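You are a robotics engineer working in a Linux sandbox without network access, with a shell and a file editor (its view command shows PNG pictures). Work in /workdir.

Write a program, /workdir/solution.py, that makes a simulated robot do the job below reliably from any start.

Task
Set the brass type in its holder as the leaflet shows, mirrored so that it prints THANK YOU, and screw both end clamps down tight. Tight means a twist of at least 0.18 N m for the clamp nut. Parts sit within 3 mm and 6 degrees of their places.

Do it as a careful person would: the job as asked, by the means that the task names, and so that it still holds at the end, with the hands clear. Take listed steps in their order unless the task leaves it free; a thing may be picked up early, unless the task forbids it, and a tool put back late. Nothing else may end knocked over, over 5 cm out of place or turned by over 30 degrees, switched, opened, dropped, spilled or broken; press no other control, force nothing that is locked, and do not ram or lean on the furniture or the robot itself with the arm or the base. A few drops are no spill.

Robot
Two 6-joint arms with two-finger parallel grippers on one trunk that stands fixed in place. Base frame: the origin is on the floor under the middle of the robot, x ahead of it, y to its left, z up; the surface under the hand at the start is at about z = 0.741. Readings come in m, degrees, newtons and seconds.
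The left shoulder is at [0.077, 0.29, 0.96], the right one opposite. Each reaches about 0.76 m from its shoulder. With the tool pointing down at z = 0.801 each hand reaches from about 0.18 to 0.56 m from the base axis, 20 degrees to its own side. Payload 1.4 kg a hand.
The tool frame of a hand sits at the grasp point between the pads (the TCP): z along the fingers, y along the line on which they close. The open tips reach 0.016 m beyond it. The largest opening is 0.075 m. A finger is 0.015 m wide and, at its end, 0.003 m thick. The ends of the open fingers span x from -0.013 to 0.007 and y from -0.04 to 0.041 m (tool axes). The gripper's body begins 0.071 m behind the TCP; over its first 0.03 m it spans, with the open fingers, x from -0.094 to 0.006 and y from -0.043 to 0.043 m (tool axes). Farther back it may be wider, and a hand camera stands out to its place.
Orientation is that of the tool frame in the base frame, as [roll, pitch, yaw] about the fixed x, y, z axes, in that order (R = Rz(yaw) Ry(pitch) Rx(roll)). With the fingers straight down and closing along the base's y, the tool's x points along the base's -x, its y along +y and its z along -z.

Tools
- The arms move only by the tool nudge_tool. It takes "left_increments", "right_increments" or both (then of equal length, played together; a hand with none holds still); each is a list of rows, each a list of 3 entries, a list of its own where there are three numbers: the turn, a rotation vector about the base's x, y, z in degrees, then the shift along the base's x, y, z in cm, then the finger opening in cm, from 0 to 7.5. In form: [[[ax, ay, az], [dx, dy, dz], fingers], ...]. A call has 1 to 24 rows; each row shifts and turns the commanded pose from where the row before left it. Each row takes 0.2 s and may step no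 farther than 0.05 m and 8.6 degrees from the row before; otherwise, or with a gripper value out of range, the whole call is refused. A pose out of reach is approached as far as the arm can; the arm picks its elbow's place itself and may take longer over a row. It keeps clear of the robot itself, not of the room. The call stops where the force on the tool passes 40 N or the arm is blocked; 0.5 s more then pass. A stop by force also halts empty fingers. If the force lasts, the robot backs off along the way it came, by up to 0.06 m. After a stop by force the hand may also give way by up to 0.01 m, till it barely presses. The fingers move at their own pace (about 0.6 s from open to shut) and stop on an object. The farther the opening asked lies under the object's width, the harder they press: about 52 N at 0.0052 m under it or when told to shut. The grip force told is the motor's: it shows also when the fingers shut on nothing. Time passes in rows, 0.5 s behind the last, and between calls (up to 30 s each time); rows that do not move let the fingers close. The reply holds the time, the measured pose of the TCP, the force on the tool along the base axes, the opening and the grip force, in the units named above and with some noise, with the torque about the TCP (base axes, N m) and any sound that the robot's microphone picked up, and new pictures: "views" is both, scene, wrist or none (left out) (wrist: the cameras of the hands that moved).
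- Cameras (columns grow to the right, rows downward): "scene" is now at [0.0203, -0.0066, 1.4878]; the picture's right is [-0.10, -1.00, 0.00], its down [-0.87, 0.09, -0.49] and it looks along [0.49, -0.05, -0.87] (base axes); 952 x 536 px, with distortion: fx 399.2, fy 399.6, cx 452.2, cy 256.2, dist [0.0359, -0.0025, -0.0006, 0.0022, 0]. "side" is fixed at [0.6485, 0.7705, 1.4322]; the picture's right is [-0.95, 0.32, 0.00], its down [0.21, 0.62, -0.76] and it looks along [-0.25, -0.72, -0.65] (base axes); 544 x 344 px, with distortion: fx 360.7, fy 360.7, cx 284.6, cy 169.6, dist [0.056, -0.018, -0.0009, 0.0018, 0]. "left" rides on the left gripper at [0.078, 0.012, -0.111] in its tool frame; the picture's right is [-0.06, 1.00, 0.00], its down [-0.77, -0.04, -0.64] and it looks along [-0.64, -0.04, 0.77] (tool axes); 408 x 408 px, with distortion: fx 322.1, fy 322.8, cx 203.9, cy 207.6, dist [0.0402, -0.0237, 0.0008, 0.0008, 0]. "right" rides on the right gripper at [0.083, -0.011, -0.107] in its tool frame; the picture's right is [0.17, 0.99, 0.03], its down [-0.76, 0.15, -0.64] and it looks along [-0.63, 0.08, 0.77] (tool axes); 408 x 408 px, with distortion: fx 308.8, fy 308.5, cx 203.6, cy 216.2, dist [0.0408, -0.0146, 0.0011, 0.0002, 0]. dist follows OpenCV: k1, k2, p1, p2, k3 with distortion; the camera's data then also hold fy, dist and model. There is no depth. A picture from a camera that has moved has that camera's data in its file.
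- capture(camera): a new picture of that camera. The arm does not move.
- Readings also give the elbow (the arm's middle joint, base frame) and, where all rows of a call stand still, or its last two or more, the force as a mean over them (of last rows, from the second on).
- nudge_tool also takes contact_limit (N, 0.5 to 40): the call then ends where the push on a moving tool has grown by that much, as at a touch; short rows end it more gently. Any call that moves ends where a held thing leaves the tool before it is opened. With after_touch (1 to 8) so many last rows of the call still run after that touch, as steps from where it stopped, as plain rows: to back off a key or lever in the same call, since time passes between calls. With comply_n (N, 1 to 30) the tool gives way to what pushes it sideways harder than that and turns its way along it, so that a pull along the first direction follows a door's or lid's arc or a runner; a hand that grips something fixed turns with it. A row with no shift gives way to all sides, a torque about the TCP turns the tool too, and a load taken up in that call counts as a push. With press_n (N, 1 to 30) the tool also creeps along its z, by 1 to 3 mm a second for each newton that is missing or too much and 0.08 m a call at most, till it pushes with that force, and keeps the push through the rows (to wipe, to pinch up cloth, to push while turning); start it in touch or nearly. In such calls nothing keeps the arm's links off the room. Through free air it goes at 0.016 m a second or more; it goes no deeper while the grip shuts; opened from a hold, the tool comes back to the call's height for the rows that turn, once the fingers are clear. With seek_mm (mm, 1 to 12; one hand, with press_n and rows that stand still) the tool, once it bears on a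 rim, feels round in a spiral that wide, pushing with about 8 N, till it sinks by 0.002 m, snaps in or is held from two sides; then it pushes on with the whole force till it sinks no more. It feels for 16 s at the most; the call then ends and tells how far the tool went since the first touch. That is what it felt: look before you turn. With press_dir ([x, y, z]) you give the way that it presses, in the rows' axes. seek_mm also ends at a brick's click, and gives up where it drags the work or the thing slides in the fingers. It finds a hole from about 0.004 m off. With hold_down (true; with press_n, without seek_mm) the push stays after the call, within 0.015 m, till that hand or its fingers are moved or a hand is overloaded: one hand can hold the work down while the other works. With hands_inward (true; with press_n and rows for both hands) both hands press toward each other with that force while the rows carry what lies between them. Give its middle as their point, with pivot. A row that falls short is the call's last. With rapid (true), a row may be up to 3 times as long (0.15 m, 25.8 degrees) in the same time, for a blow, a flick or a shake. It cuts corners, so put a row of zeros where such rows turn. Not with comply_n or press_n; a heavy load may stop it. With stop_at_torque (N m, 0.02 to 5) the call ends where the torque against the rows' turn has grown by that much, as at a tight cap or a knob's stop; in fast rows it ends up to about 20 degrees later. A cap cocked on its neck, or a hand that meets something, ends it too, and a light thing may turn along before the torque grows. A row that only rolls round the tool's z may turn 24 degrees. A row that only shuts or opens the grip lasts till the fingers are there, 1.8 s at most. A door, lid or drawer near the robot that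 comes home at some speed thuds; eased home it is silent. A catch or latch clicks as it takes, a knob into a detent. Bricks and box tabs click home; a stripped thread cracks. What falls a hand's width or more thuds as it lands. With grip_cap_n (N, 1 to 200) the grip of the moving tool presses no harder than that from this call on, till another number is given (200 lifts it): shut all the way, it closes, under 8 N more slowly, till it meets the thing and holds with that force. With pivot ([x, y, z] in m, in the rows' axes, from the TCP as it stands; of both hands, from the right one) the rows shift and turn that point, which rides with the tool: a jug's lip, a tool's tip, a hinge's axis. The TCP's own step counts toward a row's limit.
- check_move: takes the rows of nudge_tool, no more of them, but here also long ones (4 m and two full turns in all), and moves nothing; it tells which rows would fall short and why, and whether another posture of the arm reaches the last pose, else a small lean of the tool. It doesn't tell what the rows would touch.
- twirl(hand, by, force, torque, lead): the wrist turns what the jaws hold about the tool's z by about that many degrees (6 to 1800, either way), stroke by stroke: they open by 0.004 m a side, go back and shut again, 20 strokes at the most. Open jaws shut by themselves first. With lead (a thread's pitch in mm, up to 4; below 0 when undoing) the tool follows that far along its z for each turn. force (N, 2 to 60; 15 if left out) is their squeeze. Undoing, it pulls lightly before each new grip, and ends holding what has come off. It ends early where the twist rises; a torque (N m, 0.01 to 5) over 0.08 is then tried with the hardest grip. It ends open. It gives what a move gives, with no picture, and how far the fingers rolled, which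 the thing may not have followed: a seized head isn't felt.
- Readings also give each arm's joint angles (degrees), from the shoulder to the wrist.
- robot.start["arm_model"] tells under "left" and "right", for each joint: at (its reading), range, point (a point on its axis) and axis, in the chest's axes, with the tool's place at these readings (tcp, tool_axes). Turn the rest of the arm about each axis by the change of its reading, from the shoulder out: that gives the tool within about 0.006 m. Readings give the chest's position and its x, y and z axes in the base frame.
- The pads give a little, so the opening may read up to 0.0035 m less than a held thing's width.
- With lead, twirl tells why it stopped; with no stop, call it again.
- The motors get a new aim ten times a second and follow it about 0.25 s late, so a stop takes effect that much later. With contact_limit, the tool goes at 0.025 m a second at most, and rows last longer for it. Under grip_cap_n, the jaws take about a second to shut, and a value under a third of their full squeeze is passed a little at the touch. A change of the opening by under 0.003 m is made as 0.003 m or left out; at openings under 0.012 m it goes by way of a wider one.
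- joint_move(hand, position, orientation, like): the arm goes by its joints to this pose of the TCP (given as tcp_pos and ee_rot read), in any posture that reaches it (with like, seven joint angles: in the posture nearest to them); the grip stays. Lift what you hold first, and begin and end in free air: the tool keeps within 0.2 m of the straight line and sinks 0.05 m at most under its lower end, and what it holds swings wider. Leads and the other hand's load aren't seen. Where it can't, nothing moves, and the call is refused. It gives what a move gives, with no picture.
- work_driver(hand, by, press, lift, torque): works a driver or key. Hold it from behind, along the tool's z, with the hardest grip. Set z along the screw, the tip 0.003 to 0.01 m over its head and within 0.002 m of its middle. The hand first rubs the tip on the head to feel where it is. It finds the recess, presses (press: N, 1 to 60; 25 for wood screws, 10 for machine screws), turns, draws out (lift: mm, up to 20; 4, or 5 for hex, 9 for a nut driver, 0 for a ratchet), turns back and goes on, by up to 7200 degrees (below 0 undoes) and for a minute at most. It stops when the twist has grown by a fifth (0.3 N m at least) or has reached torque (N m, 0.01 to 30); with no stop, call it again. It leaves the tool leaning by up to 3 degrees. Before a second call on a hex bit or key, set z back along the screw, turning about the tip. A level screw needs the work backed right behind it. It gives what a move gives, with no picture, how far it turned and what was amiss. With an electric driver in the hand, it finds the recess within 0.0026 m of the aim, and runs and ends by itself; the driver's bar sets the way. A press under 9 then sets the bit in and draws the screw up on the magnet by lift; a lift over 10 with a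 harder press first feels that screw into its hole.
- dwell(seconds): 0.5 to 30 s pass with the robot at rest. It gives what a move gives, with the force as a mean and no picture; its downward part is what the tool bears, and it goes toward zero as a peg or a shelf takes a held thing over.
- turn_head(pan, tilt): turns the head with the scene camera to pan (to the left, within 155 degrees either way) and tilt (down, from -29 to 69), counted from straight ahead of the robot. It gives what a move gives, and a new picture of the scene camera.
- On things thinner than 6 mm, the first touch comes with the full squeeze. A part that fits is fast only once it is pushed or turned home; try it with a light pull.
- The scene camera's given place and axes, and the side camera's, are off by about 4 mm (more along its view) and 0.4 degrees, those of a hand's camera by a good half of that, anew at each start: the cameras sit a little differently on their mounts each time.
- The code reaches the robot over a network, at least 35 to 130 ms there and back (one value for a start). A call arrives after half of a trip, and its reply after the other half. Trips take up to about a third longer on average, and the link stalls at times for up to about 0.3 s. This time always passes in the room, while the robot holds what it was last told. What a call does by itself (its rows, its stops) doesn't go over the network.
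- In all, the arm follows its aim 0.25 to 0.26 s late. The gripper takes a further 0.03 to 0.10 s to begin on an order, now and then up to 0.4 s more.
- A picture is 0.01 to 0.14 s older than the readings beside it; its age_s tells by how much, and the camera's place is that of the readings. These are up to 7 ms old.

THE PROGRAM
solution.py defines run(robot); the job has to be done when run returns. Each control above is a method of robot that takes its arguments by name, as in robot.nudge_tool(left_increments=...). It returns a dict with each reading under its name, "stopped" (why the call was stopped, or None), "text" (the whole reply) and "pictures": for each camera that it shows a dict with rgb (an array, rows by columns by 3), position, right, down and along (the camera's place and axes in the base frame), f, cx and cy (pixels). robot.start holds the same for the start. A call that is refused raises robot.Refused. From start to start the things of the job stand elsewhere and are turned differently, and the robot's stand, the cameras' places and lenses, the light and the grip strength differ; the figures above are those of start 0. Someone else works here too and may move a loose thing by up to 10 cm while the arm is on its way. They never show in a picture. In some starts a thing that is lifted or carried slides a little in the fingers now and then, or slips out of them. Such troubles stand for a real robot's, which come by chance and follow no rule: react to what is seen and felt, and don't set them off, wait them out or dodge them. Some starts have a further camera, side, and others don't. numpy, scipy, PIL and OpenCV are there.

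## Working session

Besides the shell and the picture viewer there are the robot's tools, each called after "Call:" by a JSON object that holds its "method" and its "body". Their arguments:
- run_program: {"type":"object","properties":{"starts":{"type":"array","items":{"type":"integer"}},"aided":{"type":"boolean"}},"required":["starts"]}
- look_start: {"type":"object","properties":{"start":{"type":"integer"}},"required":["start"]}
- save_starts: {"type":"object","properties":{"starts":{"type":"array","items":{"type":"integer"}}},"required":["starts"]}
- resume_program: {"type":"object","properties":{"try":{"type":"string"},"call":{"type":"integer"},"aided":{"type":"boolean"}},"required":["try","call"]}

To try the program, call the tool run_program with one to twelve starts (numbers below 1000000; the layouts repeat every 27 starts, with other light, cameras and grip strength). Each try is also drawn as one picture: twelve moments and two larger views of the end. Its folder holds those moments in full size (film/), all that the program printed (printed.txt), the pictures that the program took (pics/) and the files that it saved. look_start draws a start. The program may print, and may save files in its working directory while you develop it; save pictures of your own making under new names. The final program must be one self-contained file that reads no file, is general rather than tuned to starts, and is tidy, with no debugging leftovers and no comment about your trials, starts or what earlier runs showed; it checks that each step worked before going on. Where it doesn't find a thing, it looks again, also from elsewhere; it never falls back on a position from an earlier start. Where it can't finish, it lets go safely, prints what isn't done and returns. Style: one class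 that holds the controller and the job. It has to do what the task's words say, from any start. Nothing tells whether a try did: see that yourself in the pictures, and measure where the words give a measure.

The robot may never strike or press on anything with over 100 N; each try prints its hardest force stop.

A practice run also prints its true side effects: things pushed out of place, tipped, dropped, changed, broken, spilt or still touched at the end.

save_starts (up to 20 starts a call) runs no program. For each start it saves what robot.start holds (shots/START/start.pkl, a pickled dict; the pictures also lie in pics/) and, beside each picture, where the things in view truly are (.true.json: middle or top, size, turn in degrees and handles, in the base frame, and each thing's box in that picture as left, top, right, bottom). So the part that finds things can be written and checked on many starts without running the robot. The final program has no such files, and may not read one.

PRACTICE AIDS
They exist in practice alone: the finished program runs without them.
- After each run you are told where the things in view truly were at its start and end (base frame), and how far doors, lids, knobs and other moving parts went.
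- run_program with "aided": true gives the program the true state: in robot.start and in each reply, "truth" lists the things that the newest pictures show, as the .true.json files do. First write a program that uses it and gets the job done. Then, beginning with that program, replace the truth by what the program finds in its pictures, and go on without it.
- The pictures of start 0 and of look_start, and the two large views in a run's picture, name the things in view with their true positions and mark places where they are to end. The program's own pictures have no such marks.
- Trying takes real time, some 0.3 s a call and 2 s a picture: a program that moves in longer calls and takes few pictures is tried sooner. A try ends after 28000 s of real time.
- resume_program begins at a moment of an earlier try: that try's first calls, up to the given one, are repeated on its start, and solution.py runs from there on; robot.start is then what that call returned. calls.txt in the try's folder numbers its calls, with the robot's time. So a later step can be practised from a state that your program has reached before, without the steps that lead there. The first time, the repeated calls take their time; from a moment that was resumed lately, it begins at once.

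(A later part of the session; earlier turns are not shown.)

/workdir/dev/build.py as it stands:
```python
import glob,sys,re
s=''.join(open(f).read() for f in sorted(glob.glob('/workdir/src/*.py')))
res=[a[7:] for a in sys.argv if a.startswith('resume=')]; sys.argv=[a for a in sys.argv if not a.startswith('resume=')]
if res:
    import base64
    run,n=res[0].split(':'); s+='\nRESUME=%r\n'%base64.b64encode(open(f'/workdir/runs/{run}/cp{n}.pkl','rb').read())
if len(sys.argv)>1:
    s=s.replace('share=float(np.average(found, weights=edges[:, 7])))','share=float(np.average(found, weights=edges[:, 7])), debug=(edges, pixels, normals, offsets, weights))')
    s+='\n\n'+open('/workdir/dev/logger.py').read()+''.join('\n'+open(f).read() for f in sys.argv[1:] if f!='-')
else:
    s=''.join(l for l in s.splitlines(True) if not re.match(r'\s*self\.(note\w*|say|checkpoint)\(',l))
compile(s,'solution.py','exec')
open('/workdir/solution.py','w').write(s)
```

Call:
{"method": "run_program", "body": {"starts": [1123,1124,1125,1126,1141,1168,1195,1142,1145,1146,1151,1111], "aided": true}}

```text
start 1123: the program ran to its end; ended at 2101 s after 1433 calls; force stops 0; side effects: none; picture: runs/055_start1123/film.png
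truly, at the start (base frame, m): letter t type middle [0.533, 0.342, 0.752], turned -50.0 degrees; letter h type middle [0.447, 0.2, 0.752], turned 169.0 degrees; letter a type middle [0.371, 0.108, 0.752], turned 94.0 degrees; letter n type middle [0.592, -0.194, 0.752], turned 162.0 degrees; letter k type middle [0.527, -0.057, 0.752], turned 24.0 degrees; heart type middle [0.321, -0.265, 0.752], turned 175.0 degrees; letter y type middle [0.538, 0.17, 0.752], turned -63.0 degrees; letter o type middle [0.352, -0.051, 0.752], turned -169.0 degrees; letter u type middle [0.372, 0.044, 0.752], turned -93.0 degrees; end clamp middle [0.509, -0.405, 0.745], turned 145.0 degrees; end clamp middle [0.299, 0.14, 0.745], turned 89.0 degrees; clamp nut middle [0.35, -0.091, 0.746], turned 53.0 degrees; clamp nut middle [0.461, -0.328, 0.746], turned 38.0 degrees
truly, at the end (base frame, m): letter t type middle [0.451, -0.091, 0.764], turned -92.0 degrees; letter h type middle [0.452, -0.075, 0.764], turned 88.0 degrees; letter a type middle [0.452, -0.057, 0.764], turned -92.0 degrees; letter n type middle [0.453, -0.039, 0.764], turned -92.0 degrees; letter k type middle [0.453, -0.022, 0.764], turned -92.0 degrees; heart type middle [0.454, -0.002, 0.764], turned -92.0 degrees; letter y type middle [0.454, 0.018, 0.764], turned -92.0 degrees; letter o type middle [0.455, 0.037, 0.764], turned -92.0 degrees; letter u type middle [0.456, 0.056, 0.764], turned -92.0 degrees; end clamp middle [0.45, -0.125, 0.757], turned -92.0 degrees; end clamp middle [0.456, 0.09, 0.757], turned 88.0 degrees; clamp nut middle [0.457, 0.102, 0.769], turned 132.0 degrees; clamp nut middle [0.45, -0.137, 0.769], turned -113.0 degrees; glitter jar middle [0.626, -0.604, 0.768], turned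 -88.0 degrees
Setback: stopped in row 6 (right hand): the held thing left the tool; the commanded pose is now the measured one
Setback: stopped in row 8 (left hand): the held thing left the tool; the commanded pose is now the measured one
Setback: test 3
Setback: test 8
The type is set and both clamps are tight.
calls 1433 pics 221 t 2101 real 2140 cpu 76

start 1124: the program ran to its end; ended at 1979 s after 1370 calls; force stops 0; side effects: none; picture: runs/055_start1124/film.png
truly, at the start (base frame, m): letter t type middle [0.59, -0.015, 0.744], turned -92.0 degrees; letter h type middle [0.436, 0.405, 0.744], turned -6.0 degrees; letter a type middle [0.425, -0.01, 0.744], turned -72.0 degrees; letter n type middle [0.358, 0.242, 0.744], turned 49.0 degrees; letter k type middle [0.632, -0.097, 0.744], turned -86.0 degrees; heart type middle [0.611, -0.062, 0.744], turned 116.0 degrees; letter y type middle [0.419, 0.126, 0.744], turned 64.0 degrees; letter o type middle [0.467, -0.134, 0.744], turned 1.0 degrees; letter u type middle [0.623, 0.39, 0.744], turned -150.0 degrees; end clamp middle [0.547, -0.184, 0.738], turned 178.0 degrees; end clamp middle [0.693, -0.123, 0.738], turned -36.0 degrees; clamp nut middle [0.332, 0.128, 0.738], turned 9.0 degrees; clamp nut middle [0.426, 0.073, 0.738], turned -16.0 degrees
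truly, at the end (base frame, m): letter t type middle [0.526, -0.011, 0.756], turned -91.0 degrees; letter h type middle [0.525, 0.005, 0.756], turned -91.0 degrees; letter a type middle [0.525, 0.023, 0.756], turned -91.0 degrees; letter n type middle [0.525, 0.042, 0.756], turned -90.0 degrees; letter k type middle [0.525, 0.059, 0.756], turned -90.0 degrees; heart type middle [0.525, 0.078, 0.756], turned -90.0 degrees; letter y type middle [0.525, 0.097, 0.756], turned -90.0 degrees; letter o type middle [0.525, 0.116, 0.756], turned 90.0 degrees; letter u type middle [0.525, 0.134, 0.756], turned -90.0 degrees; end clamp middle [0.525, -0.045, 0.75], turned -90.0 degrees; end clamp middle [0.526, 0.169, 0.75], turned 90.0 degrees; clamp nut middle [0.525, 0.181, 0.761], turned -94.0 degrees; clamp nut middle [0.525, -0.058, 0.761], turned 118.0 degrees
Setback: test 1
Setback: test 6
Setback: test 11
The type is set and both clamps are tight.
calls 1370 pics 197 t 1979 real 2079 cpu 62

start 1125: the program ran to its end; ended at 2072 s after 1410 calls; force stops 0; side effects: none; picture: runs/055_start1125/film.png
truly, at the start (base frame, m): letter t type middle [0.487, -0.284, 0.756], turned -21.0 degrees; letter h type middle [0.369, 0.298, 0.756], turned -29.0 degrees; letter a type middle [0.358, 0.028, 0.756], turned -157.0 degrees; letter n type middle [0.558, 0.228, 0.756], turned 163.0 degrees; letter k type middle [0.317, 0.07, 0.756], turned 103.0 degrees; heart type middle [0.515, 0.054, 0.756], turned -91.0 degrees; letter y type middle [0.641, 0.017, 0.756], turned -164.0 degrees; letter o type middle [0.325, 0.122, 0.756], turned 133.0 degrees; letter u type middle [0.374, -0.189, 0.756], turned 50.0 degrees; end clamp middle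 [0.351, -0.31, 0.75], turned 133.0 degrees; end clamp middle [0.534, -0.035, 0.75], turned -129.0 degrees; clamp nut middle [0.402, -0.333, 0.751], turned 17.0 degrees; clamp nut middle [0.392, 0.228, 0.751], turned 144.0 degrees
truly, at the end (base frame, m): letter t type middle [0.467, -0.07, 0.768], turned -92.0 degrees; letter h type middle [0.467, -0.053, 0.768], turned -92.0 degrees; letter a type middle [0.468, -0.036, 0.768], turned -92.0 degrees; letter n type middle [0.468, -0.018, 0.768], turned 88.0 degrees; letter k type middle [0.469, -0.001, 0.768], turned -92.0 degrees; heart type middle [0.469, 0.018, 0.768], turned -92.0 degrees; letter y type middle [0.47, 0.04, 0.768], turned -91.0 degrees; letter o type middle [0.47, 0.059, 0.768], turned 88.0 degrees; letter u type middle [0.471, 0.077, 0.768], turned -92.0 degrees; end clamp middle [0.467, -0.103, 0.762], turned -91.0 degrees; end clamp middle [0.471, 0.112, 0.762], turned 88.0 degrees; clamp nut middle [0.466, -0.115, 0.774], turned -135.0 degrees; clamp nut middle [0.472, 0.124, 0.774], turned 50.0 degrees
Setback: test 2
Setback: stopped in row 15 (right hand): the held thing left the tool; the commanded pose is now the measured one
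Setback: test 7
Setback: stopped in row 6 (left hand): the held thing left the tool; the commanded pose is now the measured one
Setback: test 12
The type is set and both clamps are tight.
calls 1410 pics 208 t 2072 real 2136 cpu 71

start 1126: the program ran to its end; ended at 2225 s after 1595 calls; force stops 0; side effects: none; picture: runs/055_start1126/film.png
truly, at the start (base frame, m): letter t type middle [0.516, -0.186, 0.758], turned -96.0 degrees; letter h type middle [0.568, 0.42, 0.758], turned 157.0 degrees; letter a type middle [0.523, 0.33, 0.758], turned -74.0 degrees; letter n type middle [0.405, 0.328, 0.758], turned 40.0 degrees; letter k type middle [0.623, -0.06, 0.758], turned 69.0 degrees; heart type middle [0.394, 0.145, 0.758], turned 166.0 degrees; letter y type middle [0.408, 0.034, 0.758], turned 151.0 degrees; letter o type middle [0.612, 0.012, 0.758], turned 138.0 degrees; letter u type middle [0.538, -0.095, 0.758], turned 150.0 degrees; end clamp middle [0.359, -0.141, 0.752], turned -96.0 degrees; end clamp middle [0.624, 0.397, 0.752], turned 50.0 degrees; clamp nut middle [0.553, 0.132, 0.753], turned -99.0 degrees; clamp nut middle [0.438, -0.067, 0.753], turned 13.0 degrees
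truly, at the end (base frame, m): letter t type middle [0.507, 0.073, 0.77], turned -88.0 degrees; letter h type middle [0.507, 0.089, 0.77], turned 92.0 degrees; letter a type middle [0.506, 0.107, 0.77], turned -88.0 degrees; letter n type middle [0.506, 0.125, 0.77], turned 92.0 degrees; letter k type middle [0.505, 0.142, 0.77], turned -88.0 degrees; heart type middle [0.504, 0.161, 0.77], turned -88.0 degrees; letter y type middle [0.504, 0.181, 0.77], turned -88.0 degrees; letter o type middle [0.503, 0.2, 0.77], turned -88.0 degrees; letter u type middle [0.503, 0.218, 0.77], turned -88.0 degrees; end clamp middle [0.508, 0.039, 0.764], turned -88.0 degrees; end clamp middle [0.502, 0.253, 0.764], turned 92.0 degrees; clamp nut middle [0.501, 0.266, 0.776], turned 166.0 degrees; clamp nut middle [0.509, 0.027, 0.776], turned -132.0 degrees
Setback: stopped in row 20 (right hand): the held thing left the tool; the commanded pose is now the measured one
Setback: stopped in row 10 (right hand): the held thing left the tool; the commanded pose is now the measured one
Setback: test 4
Setback: test 9
The type is set and both clamps are tight.
calls 1595 pics 238 t 2225 real 2314 cpu 72

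start 1141: the program ran to its end; ended at 1921 s after 1210 calls; force stops 0; side effects: none; picture: runs/055_start1141/film.png
truly, at the start (base frame, m): letter t type middle [0.604, 0.18, 0.747], turned -2.0 degrees; letter h type middle [0.484, 0.16, 0.747], turned 134.0 degrees; letter a type middle [0.406, -0.01, 0.747], turned -74.0 degrees; letter n type middle [0.699, -0.086, 0.747], turned -98.0 degrees; letter k type middle [0.572, 0.247, 0.747], turned 173.0 degrees; heart type middle [0.384, 0.271, 0.747], turned 106.0 degrees; letter y type middle [0.449, 0.097, 0.747], turned -43.0 degrees; letter o type middle [0.456, -0.032, 0.747], turned -147.0 degrees; letter u type middle [0.53, 0.33, 0.747], turned -145.0 degrees; end clamp middle [0.488, 0.046, 0.74], turned -43.0 degrees; end clamp middle [0.68, 0.005, 0.74], turned 58.0 degrees; clamp nut middle [0.518, -0.294, 0.741], turned -87.0 degrees; clamp nut middle [0.411, 0.38, 0.741], turned 12.0 degrees
truly, at the end (base frame, m): letter t type middle [0.56, 0.001, 0.759], turned -87.0 degrees; letter h type middle [0.559, 0.017, 0.759], turned 93.0 degrees; letter a type middle [0.558, 0.036, 0.759], turned -87.0 degrees; letter n type middle [0.557, 0.055, 0.759], turned -86.0 degrees; letter k type middle [0.555, 0.073, 0.759], turned -86.0 degrees; heart type middle [0.554, 0.092, 0.759], turned -87.0 degrees; letter y type middle [0.553, 0.112, 0.759], turned -87.0 degrees; letter o type middle [0.552, 0.13, 0.759], turned 94.0 degrees; letter u type middle [0.551, 0.148, 0.759], turned -86.0 degrees; end clamp middle [0.549, 0.182, 0.752], turned 94.0 degrees; end clamp middle [0.562, -0.032, 0.752], turned -87.0 degrees; clamp nut middle [0.563, -0.044, 0.764],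 turned 16.0 degrees; clamp nut middle [0.547, 0.194, 0.764], turned -77.0 degrees
Setback: the nut has tilted in the fingers
Setback: test 2
Setback: test 7
Setback: test 12
The type is set and both clamps are tight.
calls 1210 pics 184 t 1920 real 2018 cpu 60

start 1168: the program ran to its end; ended at 1936 s after 1286 calls; force stops 0; side effects: none; picture: runs/055_start1168/film.png
truly, at the start (base frame, m): letter t type middle [0.604, 0.18, 0.747], turned -2.0 degrees; letter h type middle [0.484, 0.16, 0.747], turned 134.0 degrees; letter a type middle [0.406, -0.01, 0.747], turned -74.0 degrees; letter n type middle [0.699, -0.086, 0.747], turned -98.0 degrees; letter k type middle [0.572, 0.247, 0.747], turned 173.0 degrees; heart type middle [0.384, 0.271, 0.747], turned 106.0 degrees; letter y type middle [0.449, 0.097, 0.747], turned -43.0 degrees; letter o type middle [0.456, -0.032, 0.747], turned -147.0 degrees; letter u type middle [0.53, 0.33, 0.747], turned -145.0 degrees; end clamp middle [0.488, 0.046, 0.74], turned -43.0 degrees; end clamp middle [0.68, 0.005, 0.74], turned 58.0 degrees; clamp nut middle [0.518, -0.294, 0.741], turned -87.0 degrees; clamp nut middle [0.411, 0.38, 0.741], turned 12.0 degrees
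truly, at the end (base frame, m): letter t type middle [0.561, 0.001, 0.759], turned -86.0 degrees; letter h type middle [0.56, 0.018, 0.759], turned 94.0 degrees; letter a type middle [0.558, 0.036, 0.759], turned -86.0 degrees; letter n type middle [0.557, 0.055, 0.759], turned -87.0 degrees; letter k type middle [0.556, 0.073, 0.759], turned -86.0 degrees; heart type middle [0.555, 0.091, 0.759], turned -86.0 degrees; letter y type middle [0.553, 0.112, 0.759], turned -86.0 degrees; letter o type middle [0.552, 0.13, 0.759], turned 94.0 degrees; letter u type middle [0.551, 0.148, 0.759], turned -86.0 degrees; end clamp middle [0.548, 0.183, 0.752], turned 93.0 degrees; end clamp middle [0.562, -0.032, 0.752], turned -86.0 degrees; clamp nut middle [0.563, -0.044, 0.764], turned 62.0 degrees; clamp nut middle [0.547, 0.194, 0.764], turned -82.0 degrees
Setback: the T is not where it was
Setback: test 3
Setback: test 8
The type is set and both clamps are tight.
calls 1286 pics 183 t 1936 real 2007 cpu 69

start 1195: the program ran to its end; ended at 1864 s after 1249 calls; force stops 0; side effects: none; picture: runs/055_start1195/film.png
truly, at the start (base frame, m): letter t type middle [0.604, 0.181, 0.747], turned -2.0 degrees; letter h type middle [0.483, 0.161, 0.747], turned 134.0 degrees; letter a type middle [0.406, -0.01, 0.747], turned -74.0 degrees; letter n type middle [0.699, -0.086, 0.747], turned -98.0 degrees; letter k type middle [0.572, 0.247, 0.747], turned 173.0 degrees; heart type middle [0.384, 0.271, 0.747], turned 106.0 degrees; letter y type middle [0.449, 0.097, 0.747], turned -43.0 degrees; letter o type middle [0.456, -0.032, 0.747], turned -147.0 degrees; letter u type middle [0.53, 0.33, 0.747], turned -145.0 degrees; end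 clamp middle [0.488, 0.046, 0.74], turned -43.0 degrees; end clamp middle [0.68, 0.005, 0.74], turned 58.0 degrees; clamp nut middle [0.518, -0.294, 0.741], turned -87.0 degrees; clamp nut middle [0.411, 0.38, 0.741], turned 12.0 degrees
truly, at the end (base frame, m): letter t type middle [0.561, 0.001, 0.759], turned -87.0 degrees; letter h type middle [0.559, 0.019, 0.759], turned 93.0 degrees; letter a type middle [0.558, 0.036, 0.759], turned -87.0 degrees; letter n type middle [0.557, 0.055, 0.759], turned 94.0 degrees; letter k type middle [0.556, 0.073, 0.759], turned -86.0 degrees; heart type middle [0.554, 0.092, 0.759], turned -86.0 degrees; letter y type middle [0.553, 0.112, 0.759], turned -86.0 degrees; letter o type middle [0.552, 0.13, 0.759], turned 94.0 degrees; letter u type middle [0.551, 0.148, 0.759], turned -86.0 degrees; end clamp middle [0.549, 0.182, 0.752], turned 94.0 degrees; end clamp middle [0.562, -0.032, 0.752], turned -86.0 degrees; clamp nut middle [0.563, -0.044, 0.764], turned 70.0 degrees; clamp nut middle [0.547, 0.194, 0.764], turned -87.0 degrees
Setback: test 2
Setback: test 7
Setback: test 12
The type is set and both clamps are tight.
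calls 1249 pics 184 t 1864 real 1992 cpu 63

start 1142: the program ran to its end; ended at 1872 s after 1244 calls; force stops 0; side effects: none; picture: runs/055_start1142/film.png
truly, at the start (base frame, m): letter t type middle [0.695, -0.02, 0.753], turned 56.0 degrees; letter h type middle [0.571, -0.057, 0.753], turned 4.0 degrees; letter a type middle [0.478, 0.292, 0.753], turned 24.0 degrees; letter n type middle [0.55, 0.035, 0.753], turned 6.0 degrees; letter k type middle [0.378, -0.095, 0.753], turned 120.0 degrees; heart type middle [0.571, -0.18, 0.753], turned 38.0 degrees; letter y type middle [0.366, 0.054, 0.753], turned 128.0 degrees; letter o type middle [0.516, 0.168, 0.753], turned -70.0 degrees; letter u type middle [0.394, 0.241, 0.753], turned 104.0 degrees; end clamp middle [0.569, -0.383, 0.746], turned 156.0 degrees; end clamp middle [0.539, 0.277, 0.746], turned -139.0 degrees; clamp nut middle [0.413, -0.211, 0.747], turned -16.0 degrees; clamp nut middle [0.503, -0.393, 0.747], turned 163.0 degrees; proof card middle [0.725, -0.271, 0.848], turned -93.0 degrees
truly, at the end (base frame, m): letter t type middle [0.479, -0.076, 0.765], turned -91.0 degrees; letter h type middle [0.48, -0.059, 0.765], turned 89.0 degrees; letter a type middle [0.48, -0.041, 0.765], turned -92.0 degrees; letter n type middle [0.481, -0.023, 0.765], turned -92.0 degrees; letter k type middle [0.481, -0.006, 0.765], turned -92.0 degrees; heart type middle [0.482, 0.014, 0.765], turned -92.0 degrees; letter y type middle [0.483, 0.034, 0.765], turned -91.0 degrees; letter o type middle [0.483, 0.054, 0.765], turned -91.0 degrees; letter u type middle [0.484, 0.072, 0.765], turned -92.0 degrees; end clamp middle [0.479, -0.109, 0.758], turned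 -92.0 degrees; end clamp middle [0.484, 0.106, 0.758], turned 88.0 degrees; clamp nut middle [0.478, -0.121, 0.77], turned 164.0 degrees; clamp nut middle [0.484, 0.118, 0.77], turned 71.0 degrees
Setback: test 0
Setback: test 5
Setback: test 10
The type is set and both clamps are tight.
calls 1244 pics 186 t 1872 real 1963 cpu 64

start 1145: the program ran to its end; ended at 1912 s after 1245 calls; force stops 0; side effects: none; picture: runs/055_start1145/film.png
truly, at the start (base frame, m): letter t type middle [0.423, -0.152, 0.744], turned -30.0 degrees; letter h type middle [0.398, 0.048, 0.744], turned -90.0 degrees; letter a type middle [0.484, -0.193, 0.744], turned -137.0 degrees; letter n type middle [0.671, 0.053, 0.744], turned -146.0 degrees; letter k type middle [0.631, 0.075, 0.744], turned 137.0 degrees; heart type middle [0.545, 0.131, 0.744], turned -68.0 degrees; letter y type middle [0.363, -0.1, 0.744], turned -167.0 degrees; letter o type middle [0.582, -0.304, 0.744], turned -51.0 degrees; letter u type middle [0.692, -0.249, 0.744], turned 24.0 degrees; end clamp middle [0.459, -0.107, 0.738], turned 106.0 degrees; end clamp middle [0.622, -0.137, 0.738], turned -6.0 degrees; clamp nut middle [0.536, -0.48, 0.738], turned 46.0 degrees; clamp nut middle [0.541, 0.242, 0.738], turned 46.0 degrees
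truly, at the end (base frame, m): letter t type middle [0.548, -0.138, 0.756], turned -86.0 degrees; letter h type middle [0.546, -0.122, 0.756], turned -86.0 degrees; letter a type middle [0.545, -0.104, 0.756], turned -86.0 degrees; letter n type middle [0.544, -0.086, 0.756], turned -86.0 degrees; letter k type middle [0.543, -0.068, 0.756], turned -86.0 degrees; heart type middle [0.542, -0.049, 0.756], turned -86.0 degrees; letter y type middle [0.541, -0.03, 0.756], turned -86.0 degrees; letter o type middle [0.539, -0.01, 0.756], turned -86.0 degrees; letter u type middle [0.538, 0.008, 0.756], turned -86.0 degrees; end clamp middle [0.55, -0.172, 0.75], turned -86.0 degrees; end clamp middle [0.535, 0.043, 0.75], turned 94.0 degrees; clamp nut middle [0.551, -0.183, 0.761], turned -78.0 degrees; clamp nut middle [0.535, 0.055, 0.761], turned -41.0 degrees
Setback: test 4
Setback: test 9
The type is set and both clamps are tight.
calls 1245 pics 181 t 1912 real 1976 cpu 62

start 1146: the program ran to its end; ended at 2104 s after 1426 calls; force stops 0; side effects: none; picture: runs/055_start1146/film.png
truly, at the start (base frame, m): letter t type middle [0.465, -0.002, 0.749], turned 127.0 degrees; letter h type middle [0.706, 0.021, 0.749], turned 133.0 degrees; letter a type middle [0.384, -0.001, 0.749], turned -121.0 degrees; letter n type middle [0.651, 0.283, 0.749], turned -75.0 degrees; letter k type middle [0.555, -0.167, 0.749], turned -80.0 degrees; heart type middle [0.645, 0.146, 0.749], turned -129.0 degrees; letter y type middle [0.418, 0.298, 0.749], turned 111.0 degrees; letter o type middle [0.513, -0.305, 0.749], turned 126.0 degrees; letter u type middle [0.6, 0.299, 0.749], turned -168.0 degrees; end clamp middle [0.505,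 -0.398, 0.742], turned 85.0 degrees; end clamp middle [0.453, 0.083, 0.742], turned -151.0 degrees; clamp nut middle [0.486, 0.373, 0.743], turned 103.0 degrees; clamp nut middle [0.394, -0.21, 0.743], turned 157.0 degrees
truly, at the end (base frame, m): letter t type middle [0.538, -0.058, 0.761], turned -95.0 degrees; letter h type middle [0.54, -0.042, 0.761], turned 85.0 degrees; letter a type middle [0.542, -0.024, 0.761], turned -95.0 degrees; letter n type middle [0.543, -0.006, 0.761], turned -96.0 degrees; letter k type middle [0.545, 0.013, 0.761], turned -95.0 degrees; heart type middle [0.547, 0.032, 0.761], turned -95.0 degrees; letter y type middle [0.549, 0.052, 0.761], turned -96.0 degrees; letter o type middle [0.55, 0.071, 0.761], turned -95.0 degrees; letter u type middle [0.552, 0.089, 0.761], turned -95.0 degrees; end clamp middle [0.536, -0.091, 0.754], turned -95.0 degrees; end clamp middle [0.556, 0.123, 0.754], turned 85.0 degrees; clamp nut middle [0.556, 0.134, 0.766], turned 10.0 degrees; clamp nut middle [0.534, -0.104, 0.766], turned -71.0 degrees
Setback: test 4
Setback: test 9
The type is set and both clamps are tight.
calls 1426 pics 194 t 2104 real 2183 cpu 88

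start 1151: the program ran to its end; ended at 2921 s after 1970 calls; force stops 0; side effects: none; picture: runs/055_start1151/film.png
truly, at the start (base frame, m): letter t type middle [0.59, -0.015, 0.744], turned -92.0 degrees; letter h type middle [0.436, 0.405, 0.744], turned -6.0 degrees; letter a type middle [0.425, -0.01, 0.744], turned -72.0 degrees; letter n type middle [0.358, 0.242, 0.744], turned 49.0 degrees; letter k type middle [0.632, -0.097, 0.744], turned -86.0 degrees; heart type middle [0.611, -0.062, 0.744], turned 116.0 degrees; letter y type middle [0.419, 0.126, 0.744], turned 64.0 degrees; letter o type middle [0.467, -0.134, 0.744], turned 1.0 degrees; letter u type middle [0.622, 0.39, 0.744], turned -150.0 degrees; end clamp middle [0.547, -0.184, 0.738], turned 178.0 degrees; end clamp middle [0.693, -0.123, 0.738], turned -36.0 degrees; clamp nut middle [0.332, 0.128, 0.738], turned 9.0 degrees; clamp nut middle [0.426, 0.073, 0.738], turned -16.0 degrees
truly, at the end (base frame, m): letter t type middle [0.525, -0.011, 0.756], turned -89.0 degrees; letter h type middle [0.525, 0.005, 0.756], turned -89.0 degrees; letter a type middle [0.525, 0.023, 0.756], turned -91.0 degrees; letter n type middle [0.525, 0.041, 0.756], turned -91.0 degrees; letter k type middle [0.525, 0.059, 0.756], turned -89.0 degrees; heart type middle [0.525, 0.077, 0.756], turned -89.0 degrees; letter y type middle [0.525, 0.097, 0.756], turned -89.0 degrees; letter o type middle [0.525, 0.117, 0.756], turned -90.0 degrees; letter u type middle [0.525, 0.135, 0.756], turned -90.0 degrees; end clamp middle [0.525, -0.046, 0.75], turned -90.0 degrees; end clamp middle [0.525, 0.169, 0.75], turned 90.0 degrees; clamp nut middle [0.525, 0.182, 0.761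], turned -82.0 degrees; clamp nut middle [0.525, -0.058, 0.761], turned 147.0 degrees
Setback: test 3
Setback: stopped in row 9 (right hand): the held thing left the tool; the commanded pose is now the measured one
Setback: test 8
Setback: stopped in row 8 (left hand): the held thing left the tool; the commanded pose is now the measured one
Setback: stopped in row 11 (left hand): the held thing left the tool; the commanded pose is now the measured one
Setback: the Y is not where it was
The type is set and both clamps are tight.
calls 1970 pics 331 t 2921 real 2858 cpu 109

start 1111: the program ran to its end; ended at 2869 s after 1996 calls; force stops 0; side effects: none; picture: runs/055_start1111/film.png
truly, at the start (base frame, m): letter t type middle [0.573, -0.262, 0.743], turned 55.0 degrees; letter h type middle [0.533, 0.041, 0.743], turned -97.0 degrees; letter a type middle [0.358, 0.126, 0.743], turned 51.0 degrees; letter n type middle [0.544, -0.02, 0.743], turned -127.0 degrees; letter k type middle [0.519, 0.24, 0.743], turned 109.0 degrees; heart type middle [0.642, -0.007, 0.743], turned 74.0 degrees; letter y type middle [0.57, 0.208, 0.743], turned 79.0 degrees; letter o type middle [0.35, -0.167, 0.743], turned -3.0 degrees; letter u type middle [0.582, -0.187, 0.743], turned -108.0 degrees; end clamp middle [0.439, -0.182, 0.737], turned -122.0 degrees; end clamp middle [0.581, 0.098, 0.737], turned 165.0 degrees; clamp nut middle [0.622, -0.135, 0.737], turned -177.0 degrees; clamp nut middle [0.538, -0.162, 0.737], turned -79.0 degrees
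truly, at the end (base frame, m): letter t type middle [0.49, -0.017, 0.755], turned -87.0 degrees; letter h type middle [0.489, 0.0, 0.755], turned -87.0 degrees; letter a type middle [0.488, 0.018, 0.755], turned -87.0 degrees; letter n type middle [0.487, 0.036, 0.755], turned -86.0 degrees; letter k type middle [0.486, 0.055, 0.755], turned -87.0 degrees; heart type middle [0.485, 0.074, 0.755], turned -87.0 degrees; letter y type middle [0.484, 0.093, 0.755], turned -87.0 degrees; letter o type middle [0.483, 0.112, 0.755], turned -87.0 degrees; letter u type middle [0.482, 0.13, 0.755], turned -87.0 degrees; end clamp middle [0.492, -0.05, 0.749], turned -87.0 degrees; end clamp middle [0.48, 0.164, 0.749], turned 93.0 degrees; clamp nut middle [0.48, 0.177, 0.76], turned 91.0 degrees; clamp nut middle [0.492, -0.062, 0.76], turned 78.0 degrees
Setback: test 1
Setback: test 6
Setback: stopped in row 8 (left hand): the held thing left the tool; the commanded pose is now the measured one
Setback: stopped in row 19 (left hand): the held thing left the tool; the commanded pose is now the measured one
Setback: test 11
The type is set and both clamps are tight.
calls 1996 pics 337 t 2869 real 2892 cpu 108
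```

```bash
cd /workdir; ls; ls src dev; cp -r src src_055 2>/dev/null; python3 dev/build.py && python3 dev/lint.py; wc -l solution.py
```

```text
dev
pics
runs
shots
solution.py
src
src_039
src_049
src_050
src_051
start0
dev:
build.py
check.py
core.py
cp.py
crop.py
drift.py
e1.py
e10.py
e11.py
e2.py
e3.py
e4.py
e5.py
e6.py
e7.py
e8.py
e9.py
ed.py
exp_arm.py
exp_head.py
finger.pkl
fit_finger.py
fit_holder.py
ikfit.py
ikfit2.py
ikfit3.py
lib.py
lint.py
logger.py
m2.py
m3.py
m4.py
m5.py
m6.py
m7.py
m_data.py
m_fit.py
mdata.pkl
meas.pkl
meas2.pkl
mk_o.py
mont.py
notes.py
o.pkl
o_r.pkl
plot.py
q.py
sag.pkl
show.py
sits.py
slips.py
sol_043.py
sol_051.py
starts.pkl
t_armfit.py
t_armfit2.py
t_armfit3.py
t_dbg.py
t_dims.py
t_far.py
t_far2.py
t_force.py
t_hand.py
t_hold.py
t_hold2.py
t_hold3.py
t_hold4.py
t_ik.py
t_lag.py
t_lag2.py
t_low.py
t_meas.py
t_new.py
t_nut.py
t_o.py
t_o2.py
t_parts.py
t_plan.py
t_play.py
t_plot.py
t_prof.py
t_rec.py
t_refit.py
t_replay.py
t_res.py
t_rim.py
t_rim2.py
t_sag.py
t_scene.py
t_start.py
t_tmp.py
t_tmp2.py
t_tmp3.py
t_top.py
t_up.py
t_up2.py
t_var.py
x_card.py
x_first.py
x_flip.py
x_gather.py
x_nut.py
x_one.py
x_rest.py
x_review.py
x_roll.py

src:
10_geometry.py
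20_shapes.py
25_grasp.py
30_vision.py
35_bench.py
40_arm.py
50_settings.py
60_control.py
62_move.py
64_look.py
66_plan.py
68_job.py
90_run.py
unused ['__init__']
default never overridden holder mean
attrs never read set()
long [] debug []
2135 solution.py
```

```bash
cd /workdir/dev; python3 t_start.py 55 2>&1 | tail -40
```

```text
Counter({1: 25})
final pull [0.6 1.  1.8 2.7 4.4 8.6]
elbow start (single) [44.  45.8 50.2 60.  68.  90.6] td [0.6 1.  1.3] [-1.8 -1.4 -0.8  0.2  0.5]
055_1126 ['left', '0.0', '15.0']
      [-0.4 -0.8 -0.2] [0.7 0.2 2.9] 2.8 94 85 195
055_1141 ['right', '90.0', '29.0']
      [-0.6  0.1  0.1] [-0.2  0.1  4. ] 8.6 62 51 90
055_1145 ['left', '285.0', '22.0']
      [-0.4 -0.2 -0.9] [-0.9 -0.1  3. ] 2.0 44 44 120
055_1146 ['right', '105.0', '22.0']
      [ 0.4 -0.1 -0.4] [-0.6  0.4  2.4] 1.5 45 45 119
055_1146 ['left', '300.0', '15.0']
      [-0.1 -1.3 -1.8] [-0.5 -0.7  0.9] 2.8 49 44 135
```

```bash
cd /workdir; cat dev/x_rest.py; cat runs/055_1141/printed.txt 2>/dev/null | head -40; ls runs | tail -15; cat dev/t_start.py
```

```text
class G(Logged):
    tried=set()
    def come_over(s,arm,step,turn,back=0.0):
        super().come_over(arm,step,turn,back)
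        k=[i for i,x in enumerate(s.steps) if x is step][0]
        if k%5==int(s.log[0]['r']['left_force'][0]*10)%5 and k not in s.tried: s.tried.add(k); raise Setback('test %d'%k)
JOB=G
052_start1122
053_start1114
054_start1104
055_start1111
055_start1123
055_start1124
055_start1125
055_start1126
055_start1141
055_start1142
055_start1145
055_start1146
055_start1151
055_start1168
055_start1195
from core import *
import re,os
np.set_printoptions(precision=1,suppress=True)
rows=[]
for d in sorted(glob.glob('/workdir/runs/0[345]*_start*')):
    if not os.path.exists(d+'/log.pkl') or int(d.split('/')[-1][:3])<int(sys.argv[1]): continue
    txt=open(d+'/notes.txt').read().splitlines(); L=None; cur=None
    vec=lambda l:np.array(re.findall(r'\[([^\]]*)\]',l)[1].split(),float)
    for i,l in enumerate(txt):
        if 'MOVE' in l: mv=l.split()[3:6]; cur=None
        if 'touched down' in l: td=vec(l)
        if ' stroke ' in l: st=vec(l); sw=float(l.split()[2])
        if 'pulled' in l:
            if L is None: L={e['n']:e for e in pickle.load(open(d+'/log.pkl','rb'))}
            n=int(l[1:l.index(']')])
            if cur is None: cur=[d.split('/')[-1].replace('start',''),mv,[]]; rows.append(cur)
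            cur[2].append((td[:3],st[:3],vec(l)[2],round(L[n-2]['q'][mv[0]][2]/DEG),round(L[n-1]['q'][mv[0]][2]/DEG),round(sw)))
import collections
print(collections.Counter(len(r[2]) for r in rows))
print('final pull',np.percentile([r[2][-1][2] for r in rows],[0,10,50,90,97,100]))
print('elbow start (single)',np.percentile([r[2][0][3] for r in rows if len(r[2])==1],[0,5,10,25,50,90]),'td',np.percentile([np.hypot(*r[2][0][0][:2]) for r in rows if len(r[2])==1],[50,90,100]),np.percentile([r[2][0][0][2] for r in rows if len(r[2])==1],[0,10,50,90,100]))
for r in rows:
    if len(r[2])>1 or r[2][0][3]<48 or r[2][-1][2]>2.5:
        print(r[0],r[1])
        for a in r[2]: print('     ',*a)
```

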